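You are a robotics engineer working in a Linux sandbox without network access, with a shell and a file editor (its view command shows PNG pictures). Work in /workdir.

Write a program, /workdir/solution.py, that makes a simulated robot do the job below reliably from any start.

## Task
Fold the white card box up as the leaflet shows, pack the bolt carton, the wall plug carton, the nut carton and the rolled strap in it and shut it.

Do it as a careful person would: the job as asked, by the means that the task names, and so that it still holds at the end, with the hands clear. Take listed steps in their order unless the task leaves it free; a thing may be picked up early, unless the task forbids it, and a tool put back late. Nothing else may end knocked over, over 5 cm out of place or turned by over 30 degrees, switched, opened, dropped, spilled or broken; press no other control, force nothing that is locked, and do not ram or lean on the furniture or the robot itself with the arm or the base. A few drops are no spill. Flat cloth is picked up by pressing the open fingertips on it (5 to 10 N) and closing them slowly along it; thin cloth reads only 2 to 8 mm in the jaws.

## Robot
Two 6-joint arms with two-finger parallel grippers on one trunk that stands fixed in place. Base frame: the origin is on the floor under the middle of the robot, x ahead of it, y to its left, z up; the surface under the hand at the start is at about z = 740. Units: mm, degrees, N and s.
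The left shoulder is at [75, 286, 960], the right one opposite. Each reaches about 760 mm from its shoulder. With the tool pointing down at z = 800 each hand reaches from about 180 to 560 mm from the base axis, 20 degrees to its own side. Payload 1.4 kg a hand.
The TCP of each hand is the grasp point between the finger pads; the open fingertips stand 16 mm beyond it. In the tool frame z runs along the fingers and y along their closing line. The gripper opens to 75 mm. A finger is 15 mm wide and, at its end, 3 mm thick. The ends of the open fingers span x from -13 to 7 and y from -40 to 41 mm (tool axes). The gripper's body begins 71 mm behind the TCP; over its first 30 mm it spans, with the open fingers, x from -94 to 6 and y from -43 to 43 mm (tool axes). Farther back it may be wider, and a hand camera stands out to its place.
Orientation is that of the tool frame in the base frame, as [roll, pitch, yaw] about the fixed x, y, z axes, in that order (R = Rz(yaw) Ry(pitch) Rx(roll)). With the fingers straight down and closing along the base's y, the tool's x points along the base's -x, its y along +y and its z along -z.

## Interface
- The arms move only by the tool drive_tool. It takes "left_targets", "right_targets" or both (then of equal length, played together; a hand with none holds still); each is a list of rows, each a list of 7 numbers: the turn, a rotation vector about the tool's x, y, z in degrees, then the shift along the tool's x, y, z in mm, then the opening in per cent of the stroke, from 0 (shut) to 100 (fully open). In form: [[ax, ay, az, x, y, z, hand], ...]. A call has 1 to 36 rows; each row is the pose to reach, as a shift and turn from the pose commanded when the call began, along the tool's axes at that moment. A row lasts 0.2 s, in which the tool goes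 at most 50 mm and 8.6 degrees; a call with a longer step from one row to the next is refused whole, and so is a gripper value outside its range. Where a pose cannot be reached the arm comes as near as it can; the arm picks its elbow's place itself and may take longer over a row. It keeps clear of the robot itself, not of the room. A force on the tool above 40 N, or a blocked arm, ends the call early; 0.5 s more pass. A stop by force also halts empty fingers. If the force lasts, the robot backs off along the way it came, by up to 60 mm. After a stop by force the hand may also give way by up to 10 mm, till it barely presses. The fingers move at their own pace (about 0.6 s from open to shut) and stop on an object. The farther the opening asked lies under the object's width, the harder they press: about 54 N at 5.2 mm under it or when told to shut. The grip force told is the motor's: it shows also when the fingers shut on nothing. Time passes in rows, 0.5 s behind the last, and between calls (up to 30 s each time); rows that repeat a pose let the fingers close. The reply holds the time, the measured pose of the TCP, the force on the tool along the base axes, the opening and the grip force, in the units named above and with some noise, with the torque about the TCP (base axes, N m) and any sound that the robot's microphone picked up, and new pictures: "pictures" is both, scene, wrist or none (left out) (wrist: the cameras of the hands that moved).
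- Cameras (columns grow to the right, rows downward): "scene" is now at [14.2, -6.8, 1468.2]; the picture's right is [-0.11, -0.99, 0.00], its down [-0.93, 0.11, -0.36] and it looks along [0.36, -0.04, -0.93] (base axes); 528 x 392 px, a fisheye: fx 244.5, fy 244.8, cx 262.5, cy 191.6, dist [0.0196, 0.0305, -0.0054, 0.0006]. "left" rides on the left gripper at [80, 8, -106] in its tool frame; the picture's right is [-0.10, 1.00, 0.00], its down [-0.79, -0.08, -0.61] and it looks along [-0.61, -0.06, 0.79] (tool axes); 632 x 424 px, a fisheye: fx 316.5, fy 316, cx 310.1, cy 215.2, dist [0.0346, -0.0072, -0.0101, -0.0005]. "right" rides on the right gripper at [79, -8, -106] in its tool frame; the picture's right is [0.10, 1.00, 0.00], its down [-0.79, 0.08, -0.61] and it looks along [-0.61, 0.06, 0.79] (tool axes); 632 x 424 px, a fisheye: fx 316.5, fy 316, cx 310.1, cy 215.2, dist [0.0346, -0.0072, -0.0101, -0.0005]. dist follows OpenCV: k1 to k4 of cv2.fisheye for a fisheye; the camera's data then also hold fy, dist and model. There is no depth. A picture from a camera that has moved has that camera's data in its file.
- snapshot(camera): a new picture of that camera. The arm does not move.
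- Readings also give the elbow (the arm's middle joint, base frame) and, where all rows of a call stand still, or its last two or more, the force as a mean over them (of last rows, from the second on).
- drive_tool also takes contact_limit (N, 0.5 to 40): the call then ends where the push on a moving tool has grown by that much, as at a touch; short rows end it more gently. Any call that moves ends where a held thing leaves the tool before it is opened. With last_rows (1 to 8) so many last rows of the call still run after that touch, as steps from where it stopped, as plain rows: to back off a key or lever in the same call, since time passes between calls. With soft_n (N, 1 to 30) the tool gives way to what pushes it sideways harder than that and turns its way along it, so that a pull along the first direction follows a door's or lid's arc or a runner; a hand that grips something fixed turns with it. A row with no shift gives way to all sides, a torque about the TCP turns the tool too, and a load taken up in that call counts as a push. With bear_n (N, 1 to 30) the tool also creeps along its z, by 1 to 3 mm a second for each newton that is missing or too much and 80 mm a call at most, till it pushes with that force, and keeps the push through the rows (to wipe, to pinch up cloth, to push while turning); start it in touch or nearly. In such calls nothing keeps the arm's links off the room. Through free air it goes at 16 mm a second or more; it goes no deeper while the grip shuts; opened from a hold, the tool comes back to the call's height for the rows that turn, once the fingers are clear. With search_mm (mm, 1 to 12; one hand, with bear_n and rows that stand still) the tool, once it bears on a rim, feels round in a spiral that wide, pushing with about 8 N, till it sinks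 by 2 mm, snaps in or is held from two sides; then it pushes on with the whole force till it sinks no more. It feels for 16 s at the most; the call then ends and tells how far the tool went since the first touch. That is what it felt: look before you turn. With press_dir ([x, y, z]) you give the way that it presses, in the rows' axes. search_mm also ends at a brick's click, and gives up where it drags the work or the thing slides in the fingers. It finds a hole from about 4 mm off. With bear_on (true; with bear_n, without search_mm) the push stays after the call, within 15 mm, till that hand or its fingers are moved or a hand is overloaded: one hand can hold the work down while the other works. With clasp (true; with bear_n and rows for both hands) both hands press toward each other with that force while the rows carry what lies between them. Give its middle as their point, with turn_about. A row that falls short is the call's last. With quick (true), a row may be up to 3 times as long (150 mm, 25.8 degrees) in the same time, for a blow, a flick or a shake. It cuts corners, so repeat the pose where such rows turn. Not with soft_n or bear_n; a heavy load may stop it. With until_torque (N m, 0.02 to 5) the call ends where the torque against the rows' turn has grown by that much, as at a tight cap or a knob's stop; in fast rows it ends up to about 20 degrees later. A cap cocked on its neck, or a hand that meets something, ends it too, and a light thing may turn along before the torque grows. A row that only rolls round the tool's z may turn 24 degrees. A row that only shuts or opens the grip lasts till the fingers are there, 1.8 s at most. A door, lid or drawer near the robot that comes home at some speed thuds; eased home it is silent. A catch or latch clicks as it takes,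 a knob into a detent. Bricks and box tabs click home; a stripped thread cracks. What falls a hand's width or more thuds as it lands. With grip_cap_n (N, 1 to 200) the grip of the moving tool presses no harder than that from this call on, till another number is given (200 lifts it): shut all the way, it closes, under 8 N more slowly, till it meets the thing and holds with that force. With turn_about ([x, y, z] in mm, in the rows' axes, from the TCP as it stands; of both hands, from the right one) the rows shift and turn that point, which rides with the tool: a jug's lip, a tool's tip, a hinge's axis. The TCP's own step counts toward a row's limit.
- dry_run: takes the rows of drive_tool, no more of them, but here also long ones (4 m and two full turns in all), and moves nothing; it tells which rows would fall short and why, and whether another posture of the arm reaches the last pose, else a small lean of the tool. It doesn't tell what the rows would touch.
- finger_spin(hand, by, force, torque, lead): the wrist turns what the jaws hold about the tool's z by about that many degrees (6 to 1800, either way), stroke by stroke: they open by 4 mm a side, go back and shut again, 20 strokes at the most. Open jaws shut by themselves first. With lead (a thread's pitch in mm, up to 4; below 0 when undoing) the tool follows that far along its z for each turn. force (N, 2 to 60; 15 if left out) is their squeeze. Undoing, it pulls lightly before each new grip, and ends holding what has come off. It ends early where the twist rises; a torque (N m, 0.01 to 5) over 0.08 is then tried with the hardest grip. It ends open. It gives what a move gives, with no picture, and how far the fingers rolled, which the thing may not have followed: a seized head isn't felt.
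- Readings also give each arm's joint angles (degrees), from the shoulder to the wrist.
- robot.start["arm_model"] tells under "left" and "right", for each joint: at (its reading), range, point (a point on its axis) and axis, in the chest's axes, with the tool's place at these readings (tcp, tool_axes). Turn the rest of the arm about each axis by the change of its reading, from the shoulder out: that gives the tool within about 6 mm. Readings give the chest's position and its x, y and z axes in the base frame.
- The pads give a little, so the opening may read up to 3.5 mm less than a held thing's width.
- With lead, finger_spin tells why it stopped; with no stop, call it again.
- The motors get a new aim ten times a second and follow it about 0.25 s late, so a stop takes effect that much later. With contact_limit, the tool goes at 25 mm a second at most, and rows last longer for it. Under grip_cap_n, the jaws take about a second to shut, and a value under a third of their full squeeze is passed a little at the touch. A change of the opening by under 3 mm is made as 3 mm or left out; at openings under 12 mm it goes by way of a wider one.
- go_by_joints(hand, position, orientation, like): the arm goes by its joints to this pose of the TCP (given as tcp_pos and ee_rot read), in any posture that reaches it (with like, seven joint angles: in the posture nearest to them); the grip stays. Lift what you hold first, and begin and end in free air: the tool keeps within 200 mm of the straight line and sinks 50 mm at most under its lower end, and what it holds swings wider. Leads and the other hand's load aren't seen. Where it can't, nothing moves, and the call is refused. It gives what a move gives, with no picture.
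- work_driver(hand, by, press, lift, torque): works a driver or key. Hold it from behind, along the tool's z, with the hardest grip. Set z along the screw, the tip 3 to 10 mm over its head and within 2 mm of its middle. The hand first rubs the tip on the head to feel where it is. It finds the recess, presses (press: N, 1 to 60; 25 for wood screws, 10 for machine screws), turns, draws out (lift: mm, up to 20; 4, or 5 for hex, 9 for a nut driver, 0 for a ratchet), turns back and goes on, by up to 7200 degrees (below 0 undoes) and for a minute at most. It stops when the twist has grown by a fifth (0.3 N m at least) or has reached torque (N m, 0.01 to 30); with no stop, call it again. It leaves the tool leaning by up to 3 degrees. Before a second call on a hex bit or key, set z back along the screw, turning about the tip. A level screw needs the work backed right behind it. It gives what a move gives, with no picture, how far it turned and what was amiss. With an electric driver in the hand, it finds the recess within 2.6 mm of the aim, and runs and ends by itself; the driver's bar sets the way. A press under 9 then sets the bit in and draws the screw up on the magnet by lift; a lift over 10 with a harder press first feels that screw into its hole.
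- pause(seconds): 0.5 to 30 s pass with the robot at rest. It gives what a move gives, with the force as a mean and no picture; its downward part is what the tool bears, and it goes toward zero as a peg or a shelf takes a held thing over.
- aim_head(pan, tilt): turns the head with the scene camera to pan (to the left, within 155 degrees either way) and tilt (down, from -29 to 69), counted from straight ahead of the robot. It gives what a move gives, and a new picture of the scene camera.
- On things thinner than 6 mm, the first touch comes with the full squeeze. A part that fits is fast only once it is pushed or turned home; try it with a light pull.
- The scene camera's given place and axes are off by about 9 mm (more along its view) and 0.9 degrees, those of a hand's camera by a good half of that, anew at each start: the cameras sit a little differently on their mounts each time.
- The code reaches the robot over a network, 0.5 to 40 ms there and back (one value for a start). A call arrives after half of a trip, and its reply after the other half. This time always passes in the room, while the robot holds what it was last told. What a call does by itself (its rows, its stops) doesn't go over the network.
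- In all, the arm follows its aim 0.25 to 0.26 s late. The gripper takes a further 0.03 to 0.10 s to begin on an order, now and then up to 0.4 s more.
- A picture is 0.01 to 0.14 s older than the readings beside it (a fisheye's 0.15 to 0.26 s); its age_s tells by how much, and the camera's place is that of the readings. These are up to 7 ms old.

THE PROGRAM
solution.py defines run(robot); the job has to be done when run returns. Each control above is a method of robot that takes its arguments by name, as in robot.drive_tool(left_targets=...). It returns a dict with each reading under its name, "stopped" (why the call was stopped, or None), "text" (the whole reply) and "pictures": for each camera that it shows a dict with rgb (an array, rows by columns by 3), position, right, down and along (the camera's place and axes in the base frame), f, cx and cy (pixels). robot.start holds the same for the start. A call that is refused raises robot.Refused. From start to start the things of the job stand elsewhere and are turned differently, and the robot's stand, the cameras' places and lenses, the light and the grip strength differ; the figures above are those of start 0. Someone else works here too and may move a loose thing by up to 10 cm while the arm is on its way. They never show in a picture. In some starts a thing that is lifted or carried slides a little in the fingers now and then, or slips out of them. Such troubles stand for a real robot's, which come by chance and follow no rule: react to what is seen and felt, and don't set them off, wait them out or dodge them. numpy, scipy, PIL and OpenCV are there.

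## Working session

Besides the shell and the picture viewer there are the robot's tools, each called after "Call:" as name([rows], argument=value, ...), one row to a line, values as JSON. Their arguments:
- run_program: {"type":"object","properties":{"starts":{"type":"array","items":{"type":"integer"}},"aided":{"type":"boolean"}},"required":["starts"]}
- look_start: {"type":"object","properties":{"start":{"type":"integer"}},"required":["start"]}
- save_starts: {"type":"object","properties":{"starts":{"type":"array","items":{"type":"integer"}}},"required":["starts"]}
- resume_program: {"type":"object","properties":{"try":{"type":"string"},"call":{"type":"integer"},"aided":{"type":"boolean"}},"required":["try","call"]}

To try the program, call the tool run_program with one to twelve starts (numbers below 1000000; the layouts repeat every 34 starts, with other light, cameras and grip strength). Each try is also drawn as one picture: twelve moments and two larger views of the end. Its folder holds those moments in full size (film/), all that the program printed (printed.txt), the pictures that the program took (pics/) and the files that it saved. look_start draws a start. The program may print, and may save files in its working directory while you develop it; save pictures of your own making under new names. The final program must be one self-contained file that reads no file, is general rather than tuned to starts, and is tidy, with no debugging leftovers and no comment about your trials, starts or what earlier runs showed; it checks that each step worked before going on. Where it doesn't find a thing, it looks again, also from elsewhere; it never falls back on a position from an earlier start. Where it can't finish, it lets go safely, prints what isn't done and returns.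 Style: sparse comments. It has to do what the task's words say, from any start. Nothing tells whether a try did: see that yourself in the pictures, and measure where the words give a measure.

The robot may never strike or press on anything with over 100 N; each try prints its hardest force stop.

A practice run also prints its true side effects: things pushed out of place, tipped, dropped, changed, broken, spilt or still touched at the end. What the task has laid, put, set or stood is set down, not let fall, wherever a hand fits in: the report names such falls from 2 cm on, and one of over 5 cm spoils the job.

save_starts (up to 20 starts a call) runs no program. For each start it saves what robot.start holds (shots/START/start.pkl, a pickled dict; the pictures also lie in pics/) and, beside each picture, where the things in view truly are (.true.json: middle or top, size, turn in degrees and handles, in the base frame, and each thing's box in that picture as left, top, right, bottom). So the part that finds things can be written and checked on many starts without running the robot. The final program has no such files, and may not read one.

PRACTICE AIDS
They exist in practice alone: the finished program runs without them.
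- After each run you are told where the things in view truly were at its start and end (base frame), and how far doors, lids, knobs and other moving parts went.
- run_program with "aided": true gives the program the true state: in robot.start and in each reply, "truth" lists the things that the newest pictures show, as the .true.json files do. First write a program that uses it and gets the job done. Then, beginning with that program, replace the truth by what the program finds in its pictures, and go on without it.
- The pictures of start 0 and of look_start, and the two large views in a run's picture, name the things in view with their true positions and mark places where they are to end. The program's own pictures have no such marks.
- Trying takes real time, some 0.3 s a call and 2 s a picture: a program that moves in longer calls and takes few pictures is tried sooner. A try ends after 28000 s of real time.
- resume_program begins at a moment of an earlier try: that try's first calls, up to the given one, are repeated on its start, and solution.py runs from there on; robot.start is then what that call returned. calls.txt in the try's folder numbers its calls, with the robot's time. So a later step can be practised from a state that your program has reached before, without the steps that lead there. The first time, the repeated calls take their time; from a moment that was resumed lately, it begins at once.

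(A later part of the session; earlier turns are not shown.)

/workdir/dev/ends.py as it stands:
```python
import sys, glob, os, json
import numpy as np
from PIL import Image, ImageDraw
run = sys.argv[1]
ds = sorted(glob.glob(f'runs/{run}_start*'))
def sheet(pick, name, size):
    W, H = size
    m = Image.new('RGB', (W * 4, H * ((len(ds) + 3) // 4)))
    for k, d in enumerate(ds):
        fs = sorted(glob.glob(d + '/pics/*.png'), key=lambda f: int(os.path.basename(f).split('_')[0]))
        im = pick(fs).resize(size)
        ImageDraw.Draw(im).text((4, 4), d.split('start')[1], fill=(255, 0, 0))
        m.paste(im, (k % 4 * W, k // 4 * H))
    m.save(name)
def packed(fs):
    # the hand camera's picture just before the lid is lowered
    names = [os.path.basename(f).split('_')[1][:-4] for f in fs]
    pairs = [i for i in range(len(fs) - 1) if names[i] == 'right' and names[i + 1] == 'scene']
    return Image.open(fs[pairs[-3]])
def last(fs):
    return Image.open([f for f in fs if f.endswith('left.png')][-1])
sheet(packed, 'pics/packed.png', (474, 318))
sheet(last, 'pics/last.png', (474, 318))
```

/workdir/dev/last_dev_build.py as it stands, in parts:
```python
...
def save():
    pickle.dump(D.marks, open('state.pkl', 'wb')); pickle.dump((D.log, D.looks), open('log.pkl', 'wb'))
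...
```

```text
truly, parts that move: white card box left side turns from 90 (shut) to 0 (open) degrees: -0 at the start, -0 to 140.8 on the way, 89.5 at the end; white card box left back ear turns from 90 (shut) to 0 (open) degrees: 0 at the start, -12.7 to 151.9 on the way, 89.6 at the end; white card box left front ear turns from 90 (shut) to 0 (open) degrees: -0 at the start, -12.7 to 151.5 on the way, 89.6 at the end; white card box back wall turns from 90 (shut) to 0 (open) degrees: -0 at the start, -1.3 to 90.5 on the way, 87.7 at the end; white card box inner wall turns from 90 (shut) to 0 (open) degrees: -0 at the start, -1.6 to 109.9 on the way, 94.1 at the end; white card box left lid wing turns from 90 (shut) to 0 (open) degrees: 0 at the start, 0 to 144.8 on the way, 88 at the end; white card box front wall turns from 90 (shut) to 0 (open) degrees: -0 at the start, -3 to 90.5 on the way, 89.5 at the end; white card box wall top turns from 90 (shut) to 0 (open) degrees: -0 at the start, -0.2 to 96.5 on the way, 85.1 at the end

start 3073: the program ran to its end; ended at 895 s after 423 calls; force stops 0; side effects: none; picture: runs/118_start3073/film.png
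truly, at the start (base frame, mm): white card box middle [405.0, 223.0, 741.0], turned 1.0 degrees; bolt carton middle [688.0, -135.0, 763.0], turned -83.0 degrees; white card box inside top [405.0, 224.0, 743.0], turned 1.0 degrees; wall plug carton middle [618.0, -164.0, 763.0], turned -83.0 degrees; nut carton middle [540.0, -123.0, 763.0], turned -83.0 degrees; rolled strap middle [489.0, -205.0, 763.0], turned -83.0 degrees; white card box left front ear middle [279.0, 118.0, 741.0], turned to -0.0 degrees (shut 90.0, open 0.0); white card box front wall middle [407.0, 119.0, 741.0], turned to -0.0 degrees (shut 90.0, open 0.0); white card box wall top middle [407.0, 90.0, 741.0], turned to -0.0 degrees (shut 90.0, open 0.0); wax tin middle [370.0, -315.0, 761.0], turned -90.0 degrees; white card box inner wall middle [408.0, 60.0, 741.0], turned to -0.0 degrees (shut 90.0, open 0.0); white card box left side middle [277.0, 221.0, 741.0], turned to 0.0 degrees (shut 90.0, open 0.0); wax pad middle [330.0, -388.0, 750.0], turned -90.0 degrees; white card box right front ear middle [535.0, 122.0, 741.0], turned to -0.0 degrees (shut 90.0, open 0.0); white card box left back ear middle [276.0, 323.0, 741.0], turned to 0.0 degrees (shut 90.0, open 0.0); white card box back wall middle [404.0, 326.0, 741.0], turned to -0.0 degrees (shut 90.0, open 0.0)
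truly, at the end (base frame, mm): wax tin lid middle [370.0, -460.0, 746.0], turned -90.0 degrees; wax pad middle [330.0, -388.0, 750.0], turned -90.0 degrees; wax tin middle [370.0, -315.0, 761.0], turned -90.0 degrees; white card box back wall middle [404.0, 244.0, 768.0], turned to 88.4 degrees (shut 90.0, open 0.0); duster middle [570.0, -396.0, 762.0], its own corners [[646.0, -474.0, 741.0], [677.0, -362.0, 743.0], [523.0, -338.0, 741.0], [498.0, -529.0, 741.0]], 28% lying open; white card box left lid wing middle [313.0, 162.0, 773.0], turned to 88.0 degrees (shut 90.0, open 0.0); white card box lid middle [410.0, 174.0, 793.0], turned to 92.7 degrees (shut 90.0, open 0.0); white card box left side middle [309.0, 158.0, 768.0], turned to 89.4 degrees (shut 90.0, open 0.0); white card box right side middle [512.0, 177.0, 768.0], turned to 89.4 degrees (shut 90.0, open 0.0)
truly, parts that move: white card box left front ear turns from 90 (shut) to 0 (open) degrees: -0 at the start, -7.2 to 151.6 on the way, 89.6 at the end; white card box front wall turns from 90 (shut) to 0 (open) degrees: -0 at the start, -3.7 to 91.4 on the way, 89.5 at the end; white card box wall top turns from 90 (shut) to 0 (open) degrees: -0 at the start, -0.2 to 92.7 on the way, 83 at the end; white card box inner wall turns from 90 (shut) to 0 (open) degrees: -0 at the start, -0 to 109.5 on the way, 96.2 at the end; white card box left side turns from 90 (shut) to 0 (open) degrees: 0 at the start, 0 to 138.2 on the way, 89.4 at the end; white card box right front ear turns from 90 (shut) to 0 (open) degrees: -0 at the start, -7.8 to 151.9 on the way, 89.6 at the end; white card box left back ear turns from 90 (shut) to 0 (open) degrees: 0 at the start, -7.2 to 152 on the way, 90.7 at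 the end; white card box back wall turns from 90 (shut) to 0 (open) degrees: -0 at the start, -1.5 to 90.5 on the way, 88.4 at the end

start 3180: the program ran to its end; ended at 956 s after 446 calls; force stops 0; side effects: none; picture: runs/118_start3180/film.png
truly, at the start (base frame, mm): white card box middle [462.0, 156.0, 741.0], turned 19.0 degrees; bolt carton middle [630.0, -174.0, 763.0], turned -86.0 degrees; white card box inside top [462.0, 158.0, 743.0], turned 19.0 degrees; wall plug carton middle [559.0, -199.0, 763.0], turned -86.0 degrees; nut carton middle [484.0, -155.0, 763.0], turned -86.0 degrees; rolled strap middle [428.0, -234.0, 763.0], turned -86.0 degrees; white card box left side middle [341.0, 116.0, 741.0], turned to 0.0 degrees (shut 90.0, open 0.0); white card box left back ear middle [308.0, 213.0, 741.0], turned to 0.0 degrees (shut 90.0, open 0.0); white card box left front ear middle [373.0, 18.0, 741.0], turned to -0.0 degrees (shut 90.0, open 0.0); white card box back wall middle [429.0, 254.0, 741.0], turned to -0.0 degrees (shut 90.0, open 0.0); white card box front wall middle [495.0, 58.0, 741.0], turned to -0.0 degrees (shut 90.0, open 0.0); white card box left lid wing middle [286.0, 313.0, 741.0], turned to 0.0 degrees (shut 90.0, open 0.0); white card box wall top middle [504.0, 30.0, 741.0], turned to -0.0 degrees (shut 90.0, open 0.0); white card box inner wall middle [514.0, 2.0, 741.0], turned to -0.0 degrees (shut 90.0, open 0.0); white card box lid middle [398.0, 347.0, 741.0], turned to -0.0 degrees (shut 90.0, open 0.0); wax tin middle [420.0, -365.0, 761.0], turned -90.0 degrees
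truly, at the end (base frame, mm): wax pad middle [380.0, -438.0, 750.0], turned -90.0 degrees; wax tin lid middle [420.0, -510.0, 746.0], turned -90.0 degrees; wax tin middle [420.0, -365.0, 761.0], turned -90.0 degrees; white card box back wall middle [406.0, 237.0, 768.0], turned to 89.0 degrees (shut 90.0, open 0.0); white card box left lid wing middle [314.0, 155.0, 774.0], turned to 88.0 degrees (shut 90.0, open 0.0); white card box lid middle [411.0, 166.0, 794.0], turned to 91.5 degrees (shut 90.0, open 0.0); duster middle [620.0, -446.0, 762.0], its own corners [[696.0, -524.0, 741.0], [727.0, -412.0, 743.0], [573.0, -388.0, 741.0], [548.0, -579.0, 741.0]], 28% lying open; white card box left side middle [310.0, 152.0, 768.0], turned to 89.3 degrees (shut 90.0, open 0.0); white card box right side middle [513.0, 169.0, 768.0], turned to 89.3 degrees (shut 90.0, open 0.0)
truly, parts that move: white card box left side turns from 90 (shut) to 0 (open) degrees: 0 at the start, 0 to 141 on the way, 89.3 at the end; white card box left back ear turns from 90 (shut) to 0 (open) degrees: 0 at the start, -13.1 to 151.8 on the way, 91 at the end; white card box left front ear turns from 90 (shut) to 0 (open) degrees: -0 at the start, -13.1 to 152 on the way, 89.6 at the end; white card box back wall turns from 90 (shut) to 0 (open) degrees: -0 at the start, -1.4 to 90.5 on the way, 89 at the end; white card box front wall turns from 90 (shut) to 0 (open) degrees: -0 at the start, -4.1 to 90.5 on the way, 89.5 at the end; white card box left lid wing turns from 90 (shut) to 0 (open) degrees: 0 at the start, 0 to 145 on the way, 88 at the end; white card box wall top turns from 90 (shut) to 0 (open) degrees: -0 at the start, -0 to 97 on the way, 86.7 at the end; white card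 box inner wall turns from 90 (shut) to 0 (open) degrees: -0 at the start, -0 to 110 on the way, 92.5 at the end
```

```bash
cd /workdir && python3 dev/ends.py 118 2>&1 | tail -15 | cut -c1-200; for d in runs/118_*; do echo "$d printed=$(wc -c < $d/printed.txt) stopped=$(grep -ciE 'stopp|left the tool|held thing' $d/calls.txt)"; done; head -5 runs/118_start2538/calls.txt | cut -c1-220; ls runs/118_start2538
```

```text
runs/118_start2003 printed=0 stopped=0
runs/118_start2110 printed=0 stopped=0
runs/118_start2217 printed=0 stopped=0
runs/118_start2324 printed=0 stopped=0
runs/118_start2431 printed=0 stopped=0
runs/118_start2538 printed=0 stopped=0
runs/118_start2645 printed=0 stopped=0
runs/118_start2752 printed=0 stopped=0
runs/118_start2859 printed=0 stopped=0
runs/118_start2966 printed=0 stopped=0
runs/118_start3073 printed=0 stopped=0
runs/118_start3180 printed=0 stopped=0
1 3.4 s drive_tool
2 7.0 s drive_tool
3 8.1 s aim_head
4 9.2 s pause
5 9.2 s snapshot
calls.txt
film
film.png
pics
printed.txt
solution.py
```

View /workdir/pics/packed.png

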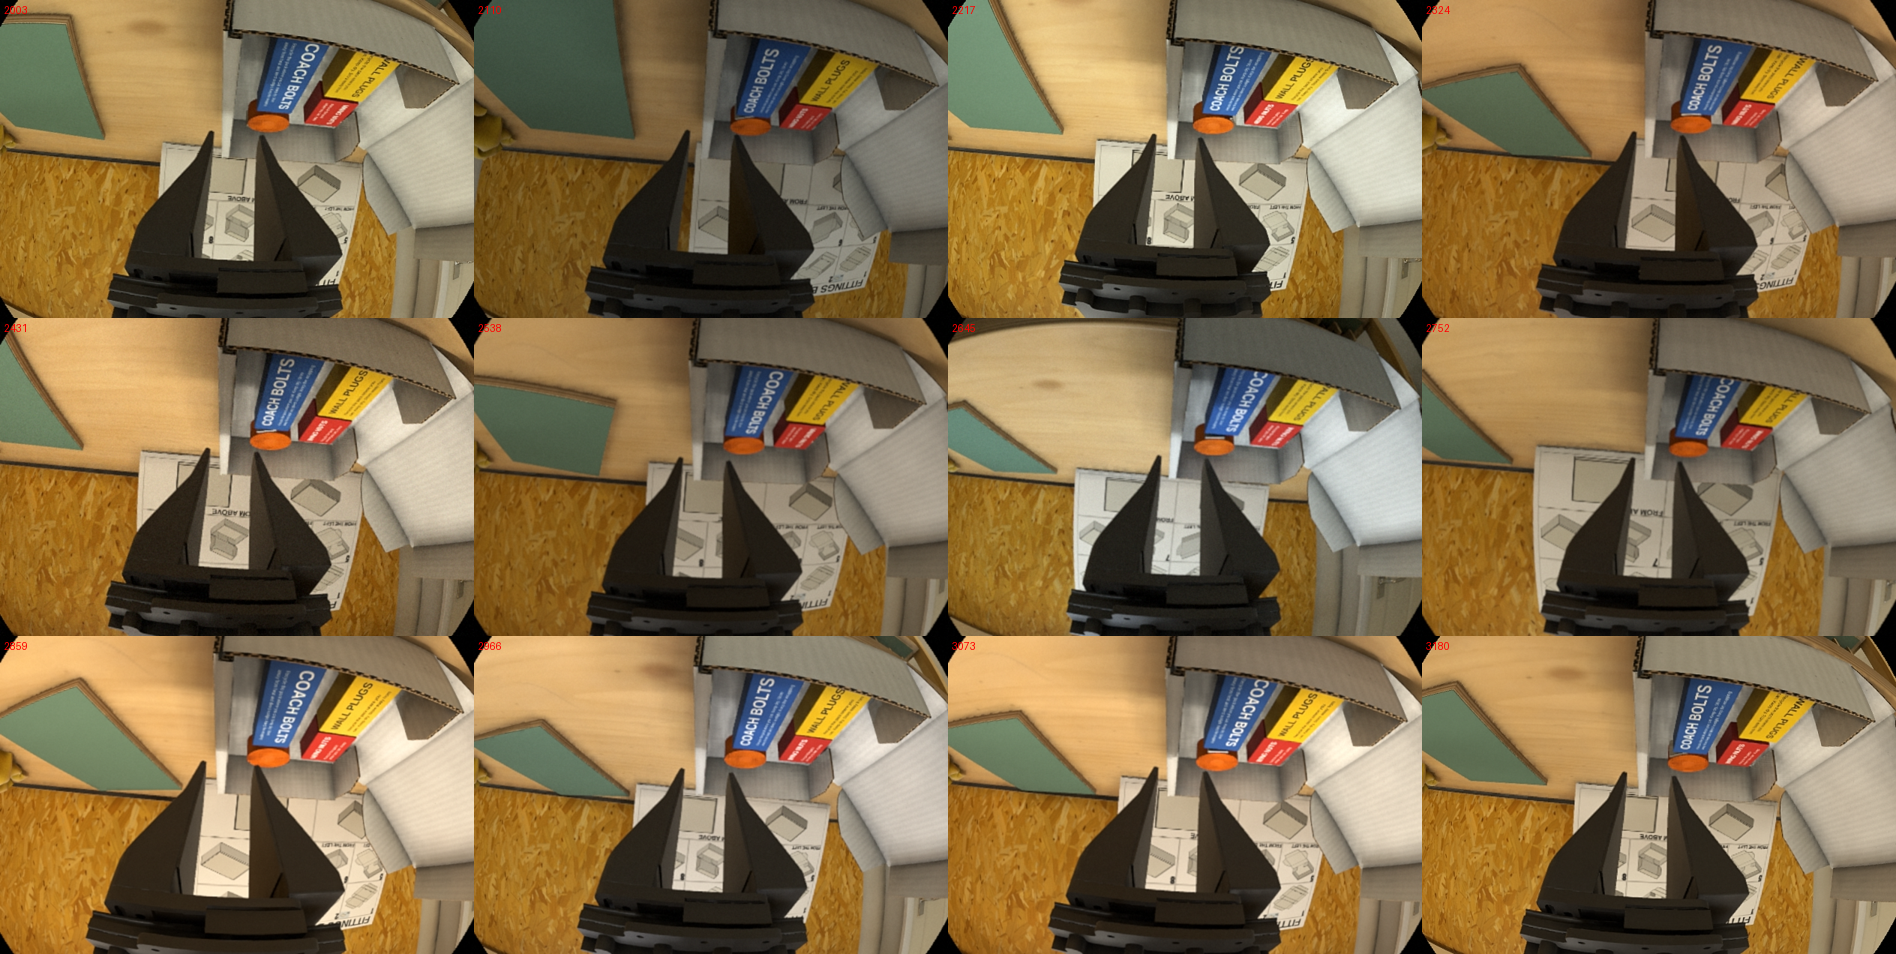

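View /workdir/pics/last.png

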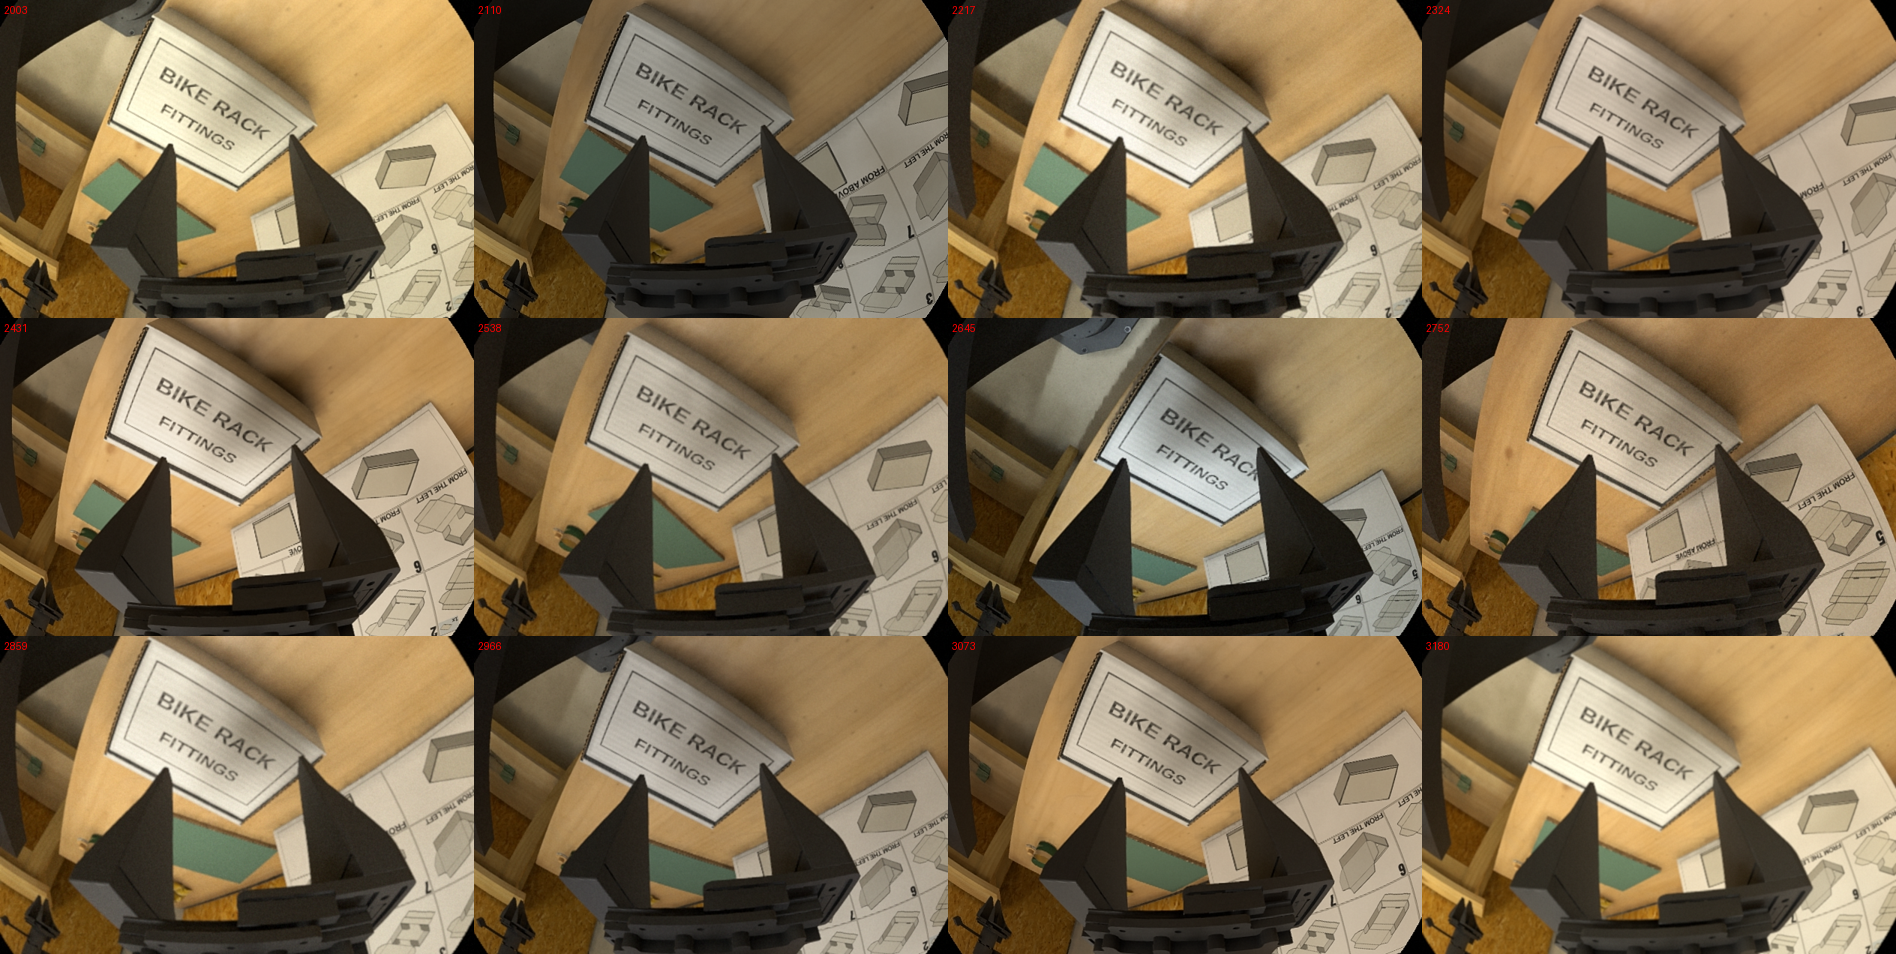

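```bash
cd /workdir && cat dev/ends.py; ls runs/118_start2538/pics | tail -40 | tr '\n' ' '
```

```text
import sys, glob, os, json
import numpy as np
from PIL import Image, ImageDraw
run = sys.argv[1]
ds = sorted(glob.glob(f'runs/{run}_start*'))
def sheet(pick, name, size):
    W, H = size
    m = Image.new('RGB', (W * 4, H * ((len(ds) + 3) // 4)))
    for k, d in enumerate(ds):
        fs = sorted(glob.glob(d + '/pics/*.png'), key=lambda f: int(os.path.basename(f).split('_')[0]))
        im = pick(fs).resize(size)
        ImageDraw.Draw(im).text((4, 4), d.split('start')[1], fill=(255, 0, 0))
        m.paste(im, (k % 4 * W, k // 4 * H))
    m.save(name)
def packed(fs):
    # the hand camera's picture just before the lid is lowered
    names = [os.path.basename(f).split('_')[1][:-4] for f in fs]
    pairs = [i for i in range(len(fs) - 1) if names[i] == 'right' and names[i + 1] == 'scene']
    return Image.open(fs[pairs[-3]])
def last(fs):
    return Image.open([f for f in fs if f.endswith('left.png')][-1])
sheet(packed, 'pics/packed.png', (474, 318))
sheet(last, 'pics/last.png', (474, 318))
426_right.json 426_right.png 428_right.json 428_right.png 435_right.json 435_right.png 436_right.json 436_right.png 438_right.json 438_right.png 444_right.json 444_right.png 453_right.json 453_right.png 457_right.json 457_right.png 463_right.json 463_right.png 468_right.json 468_right.png 470_right.json 470_right.png 476_right.json 476_right.png 477_scene.json 477_scene.png 487_right.json 487_right.png 488_scene.json 488_scene.png 495_right.json 495_right.png 496_scene.json 496_scene.png 503_scene.json 503_scene.png 504_scene.json 504_scene.png 507_left.json 507_left.png 
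```

```bash
cd /workdir && cat > dev/phase.py <<'E'
import sys, glob, os, json
import numpy as np
from PIL import Image, ImageDraw
run = sys.argv[1]
for d in sorted(glob.glob(f'runs/{run}_start*')):
    rows = [l.split() for l in open(d + '/calls.txt')]
    kinds = ''.join({'drive_tool': '.', 'snapshot': 's', 'pause': 'P', 'aim_head': 'H', 'go_by_joints': 'J'}.get(r[3], '?') for r in rows)
    last = kinds.rfind('P')
    print(d[9:], len(rows), 'pauses', kinds.count('P'), 'joints', kinds.count('J'), 'calls up to last pause', last, 'after', len(rows) - last)
    print('   ', kinds[last:])
E
python3 dev/phase.py 118 | cut -c1-220
```

```text
start2003 407 pauses 23 joints 0 calls up to last pause 301 after 106
    P...ss....sss.ssss.s....s....s.s.....s....s.s.s.....s....s.s....s....s.s.....ss........ss....ss.....ss.s..
start2110 397 pauses 21 joints 2 calls up to last pause 263 after 134
    P...ss....sss.ssss.s.....s....s.s.ss.s.....ss..s.....s....s.s.....s....s.s.....ss.s.....s....s.s.....ss........ss....ss.......Jss.Js..
start2217 395 pauses 23 joints 0 calls up to last pause 282 after 113
    P...ss....sss.ssss.s....s.s.....s....s.s.....s....s.s.....s....s.s.....s....s.s.....ss........ss....ss.....ss.s..
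start2324 403 pauses 22 joints 0 calls up to last pause 272 after 131
    P...ss....sssss.ss.s....s.s....s....s.s.....s....s.s.....ss.s.....s....s.s.....ss..s.....s....s.s.....ss........ss....ss.....ss.s..
start2431 388 pauses 22 joints 0 calls up to last pause 282 after 106
    P...ss....ssss.sss.s.....s....s.s.....s....s.s.....s....s.s.....s....s.s.....ss........ss....ss.....ss.s..
start2538 462 pauses 24 joints 4 calls up to last pause 316 after 146
    P...ss....sss.ssss.s....s....s.s....s....s.s.....ss..s.....s....s.s.....ss.s.....s........s.Js.....s....s.s.....ss...J.....ss......ss.....Jss.Js..
start2645 412 pauses 22 joints 0 calls up to last pause 277 after 135
    P...ss....ssss.sss.s....s.s....s....s.s.....s....s.s.....ss.s.....s....s.s.....ss.s.....s....s.s.....ss........ss....ss.....ss.s...ss..
start2752 443 pauses 23 joints 2 calls up to last pause 318 after 125
    P...ss....sss.ssss.s.....s....s.s.....s....s.s.....s....s..s.....ss.s....s.s....s....s.Jss.....ss...J.....ss....ss.....ss.s..
start2859 412 pauses 22 joints 2 calls up to last pause 278 after 134
    P...ss....sss.ssss.s.....s....s.s.....ss.s.....s....s.Js.....ss.s.....s....s.s.....ss.s....s....s.s.....ss...J.....ss....ss.....ss.s..
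start2966 428 pauses 22 joints 0 calls up to last pause 283 after 145
    P...ss....sss.ssss.s.....s....s.s.....ss.s.....s....s.s.....ss.s.....s....s.s.....ss.s....s.s....s....s.s.....ss........ss....ss...s.s.....ss.s..
start3073 423 pauses 23 joints 5 calls up to last pause 283 after 140
    P...ss....sssss.ss.s....s.s....s....s.s.....s....s.Js.s.....ss..s.....s....s.s.....ss.s.....s....s.Js.....ss...J.....ss....ss.......Jss.Js..
start3180 446 pauses 23 joints 0 calls up to last pause 314 after 132
    P...ss....ssss.sss.s....s....s.s.s.....s....s.s.....ss.s.....s....s.s.....ss..s.....s....s.s.....ss........ss....ss...s.s.....ss.s..
```

```bash
cd /workdir && cat > dev/packpics.py <<'E'
import sys, glob, os
from PIL import Image, ImageDraw
d = sys.argv[1]
fs = sorted(glob.glob(f'runs/{d}/pics/*.png'), key=lambda f: int(os.path.basename(f).split('_')[0]))
a, b = int(sys.argv[2]), int(sys.argv[3])
fs = fs[a:b]
W, H = 316, 212
m = Image.new('RGB', (W * 6, H * ((len(fs) + 5) // 6)))
for k, f in enumerate(fs):
    im = Image.open(f).resize((W, H))
    ImageDraw.Draw(im).text((4, 4), os.path.basename(f), fill=(255, 0, 0))
    m.paste(im, (k % 6 * W, k // 6 * H))
m.save(sys.argv[4])
E
python3 dev/packpics.py 118_start2538 -36 -8 pics/a.png; python3 dev/packpics.py 118_start3073 -35 -8 pics/b.png
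```

```text
(no output)
```

View /workdir/pics/a.png

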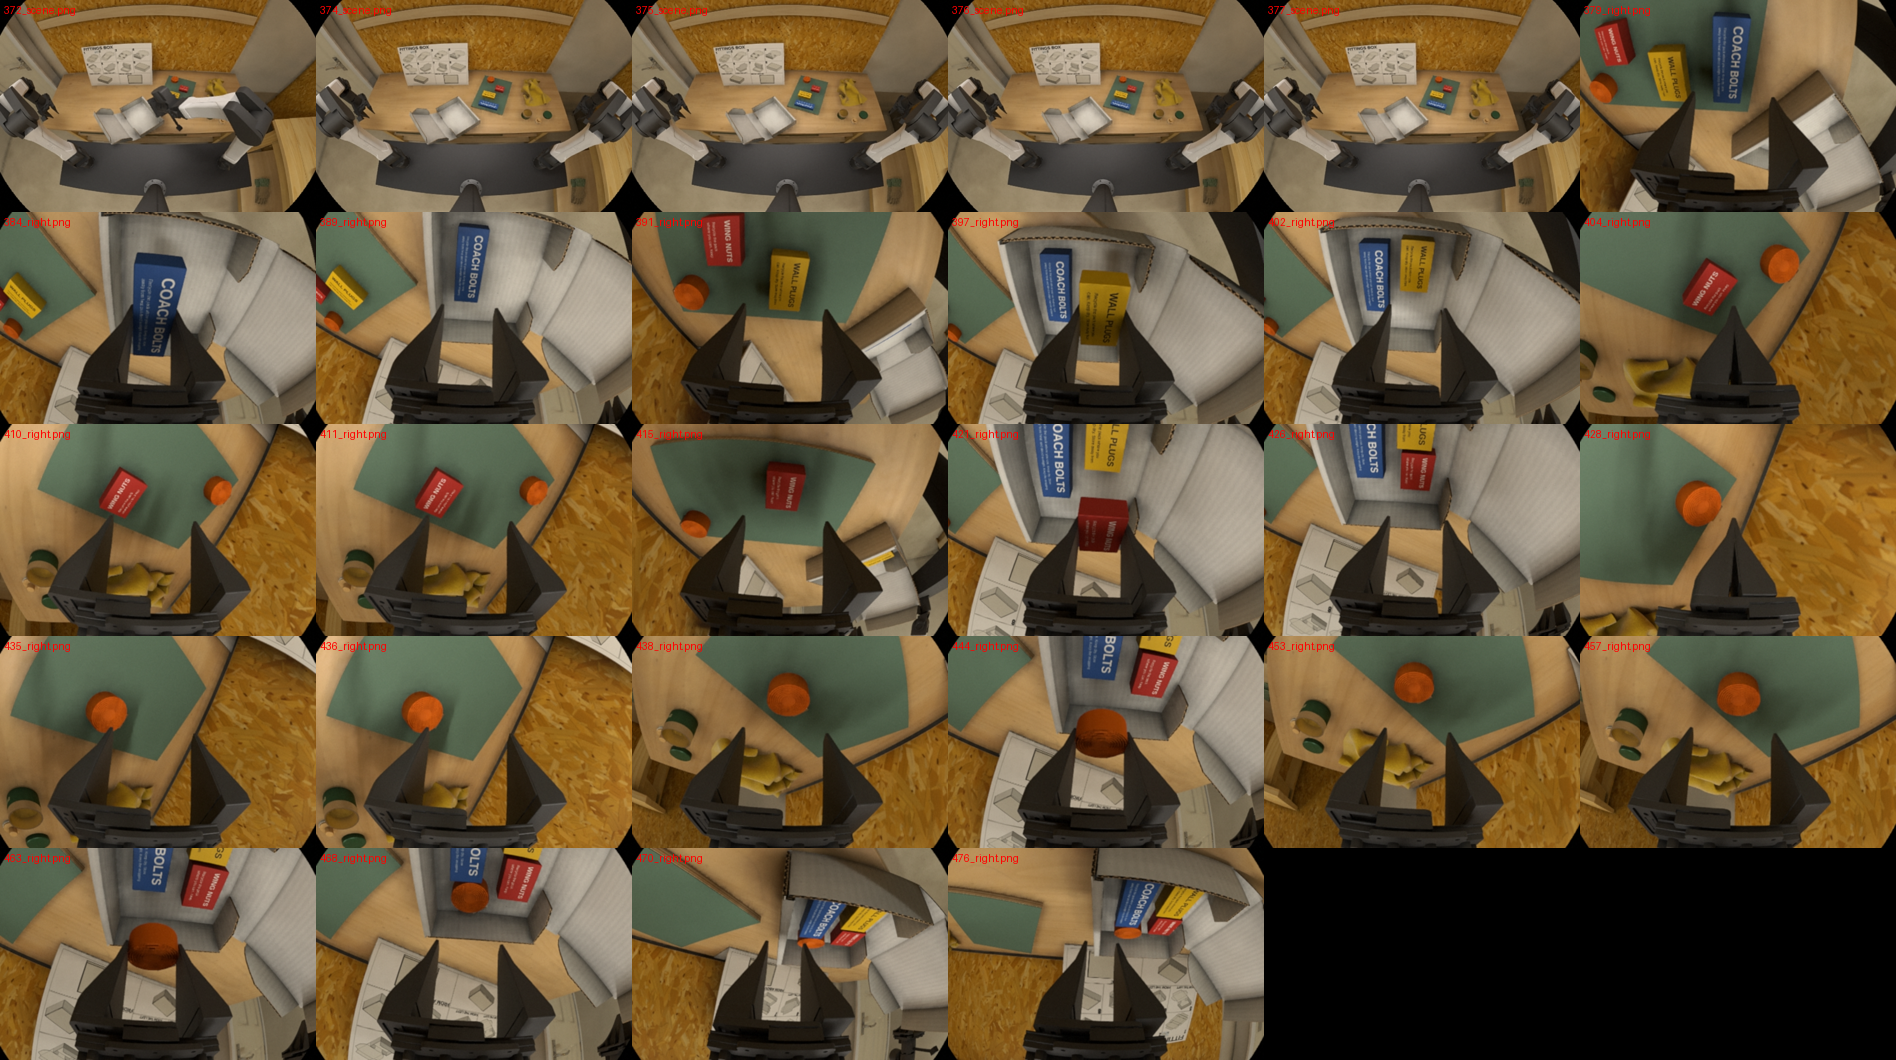

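View /workdir/pics/b.png

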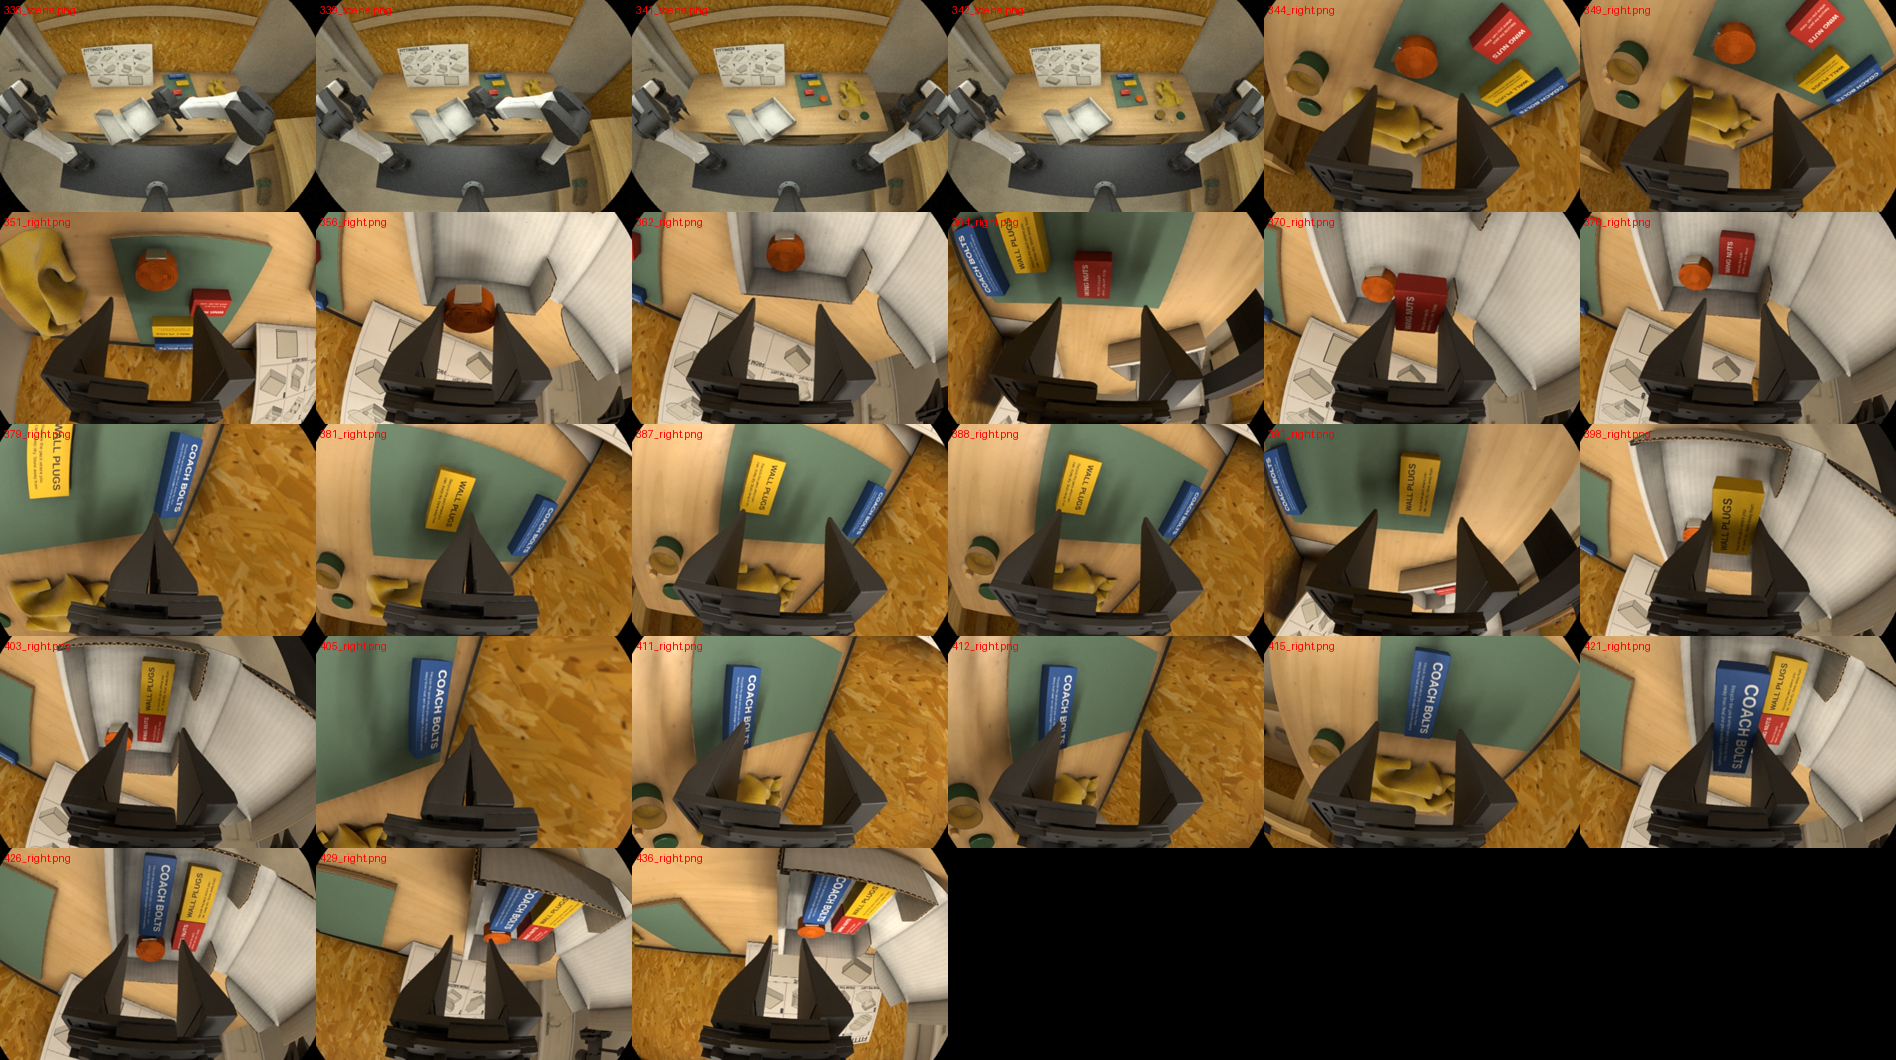

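```bash
cd /workdir && python3 - <<'E'
import random, glob
random.seed(118)
used = {int(d.split('start')[1]) for d in glob.glob('runs/*_start*') if d.split('start')[1].isdigit()}
done = {s % 34 for s in (2003, 2110, 2217, 2324, 2431, 2538, 2645, 2752, 2859, 2966, 3073, 3180)}
new = [34 * random.randrange(200, 29000) + l for l in range(34) if l not in done]
print(new[::2], new[1::2], used & set(new))
E
md5sum solution.py
```

```text
[798898, 210158, 117102, 410390, 862492, 345218, 36128, 557283, 684377, 641064, 582654] [710805, 354591, 789591, 334265, 26841, 376637, 683965, 572584, 387864, 898343, 169591] set()
719ad2bd7416ee2f30b6efd6ace03169  solution.py
```

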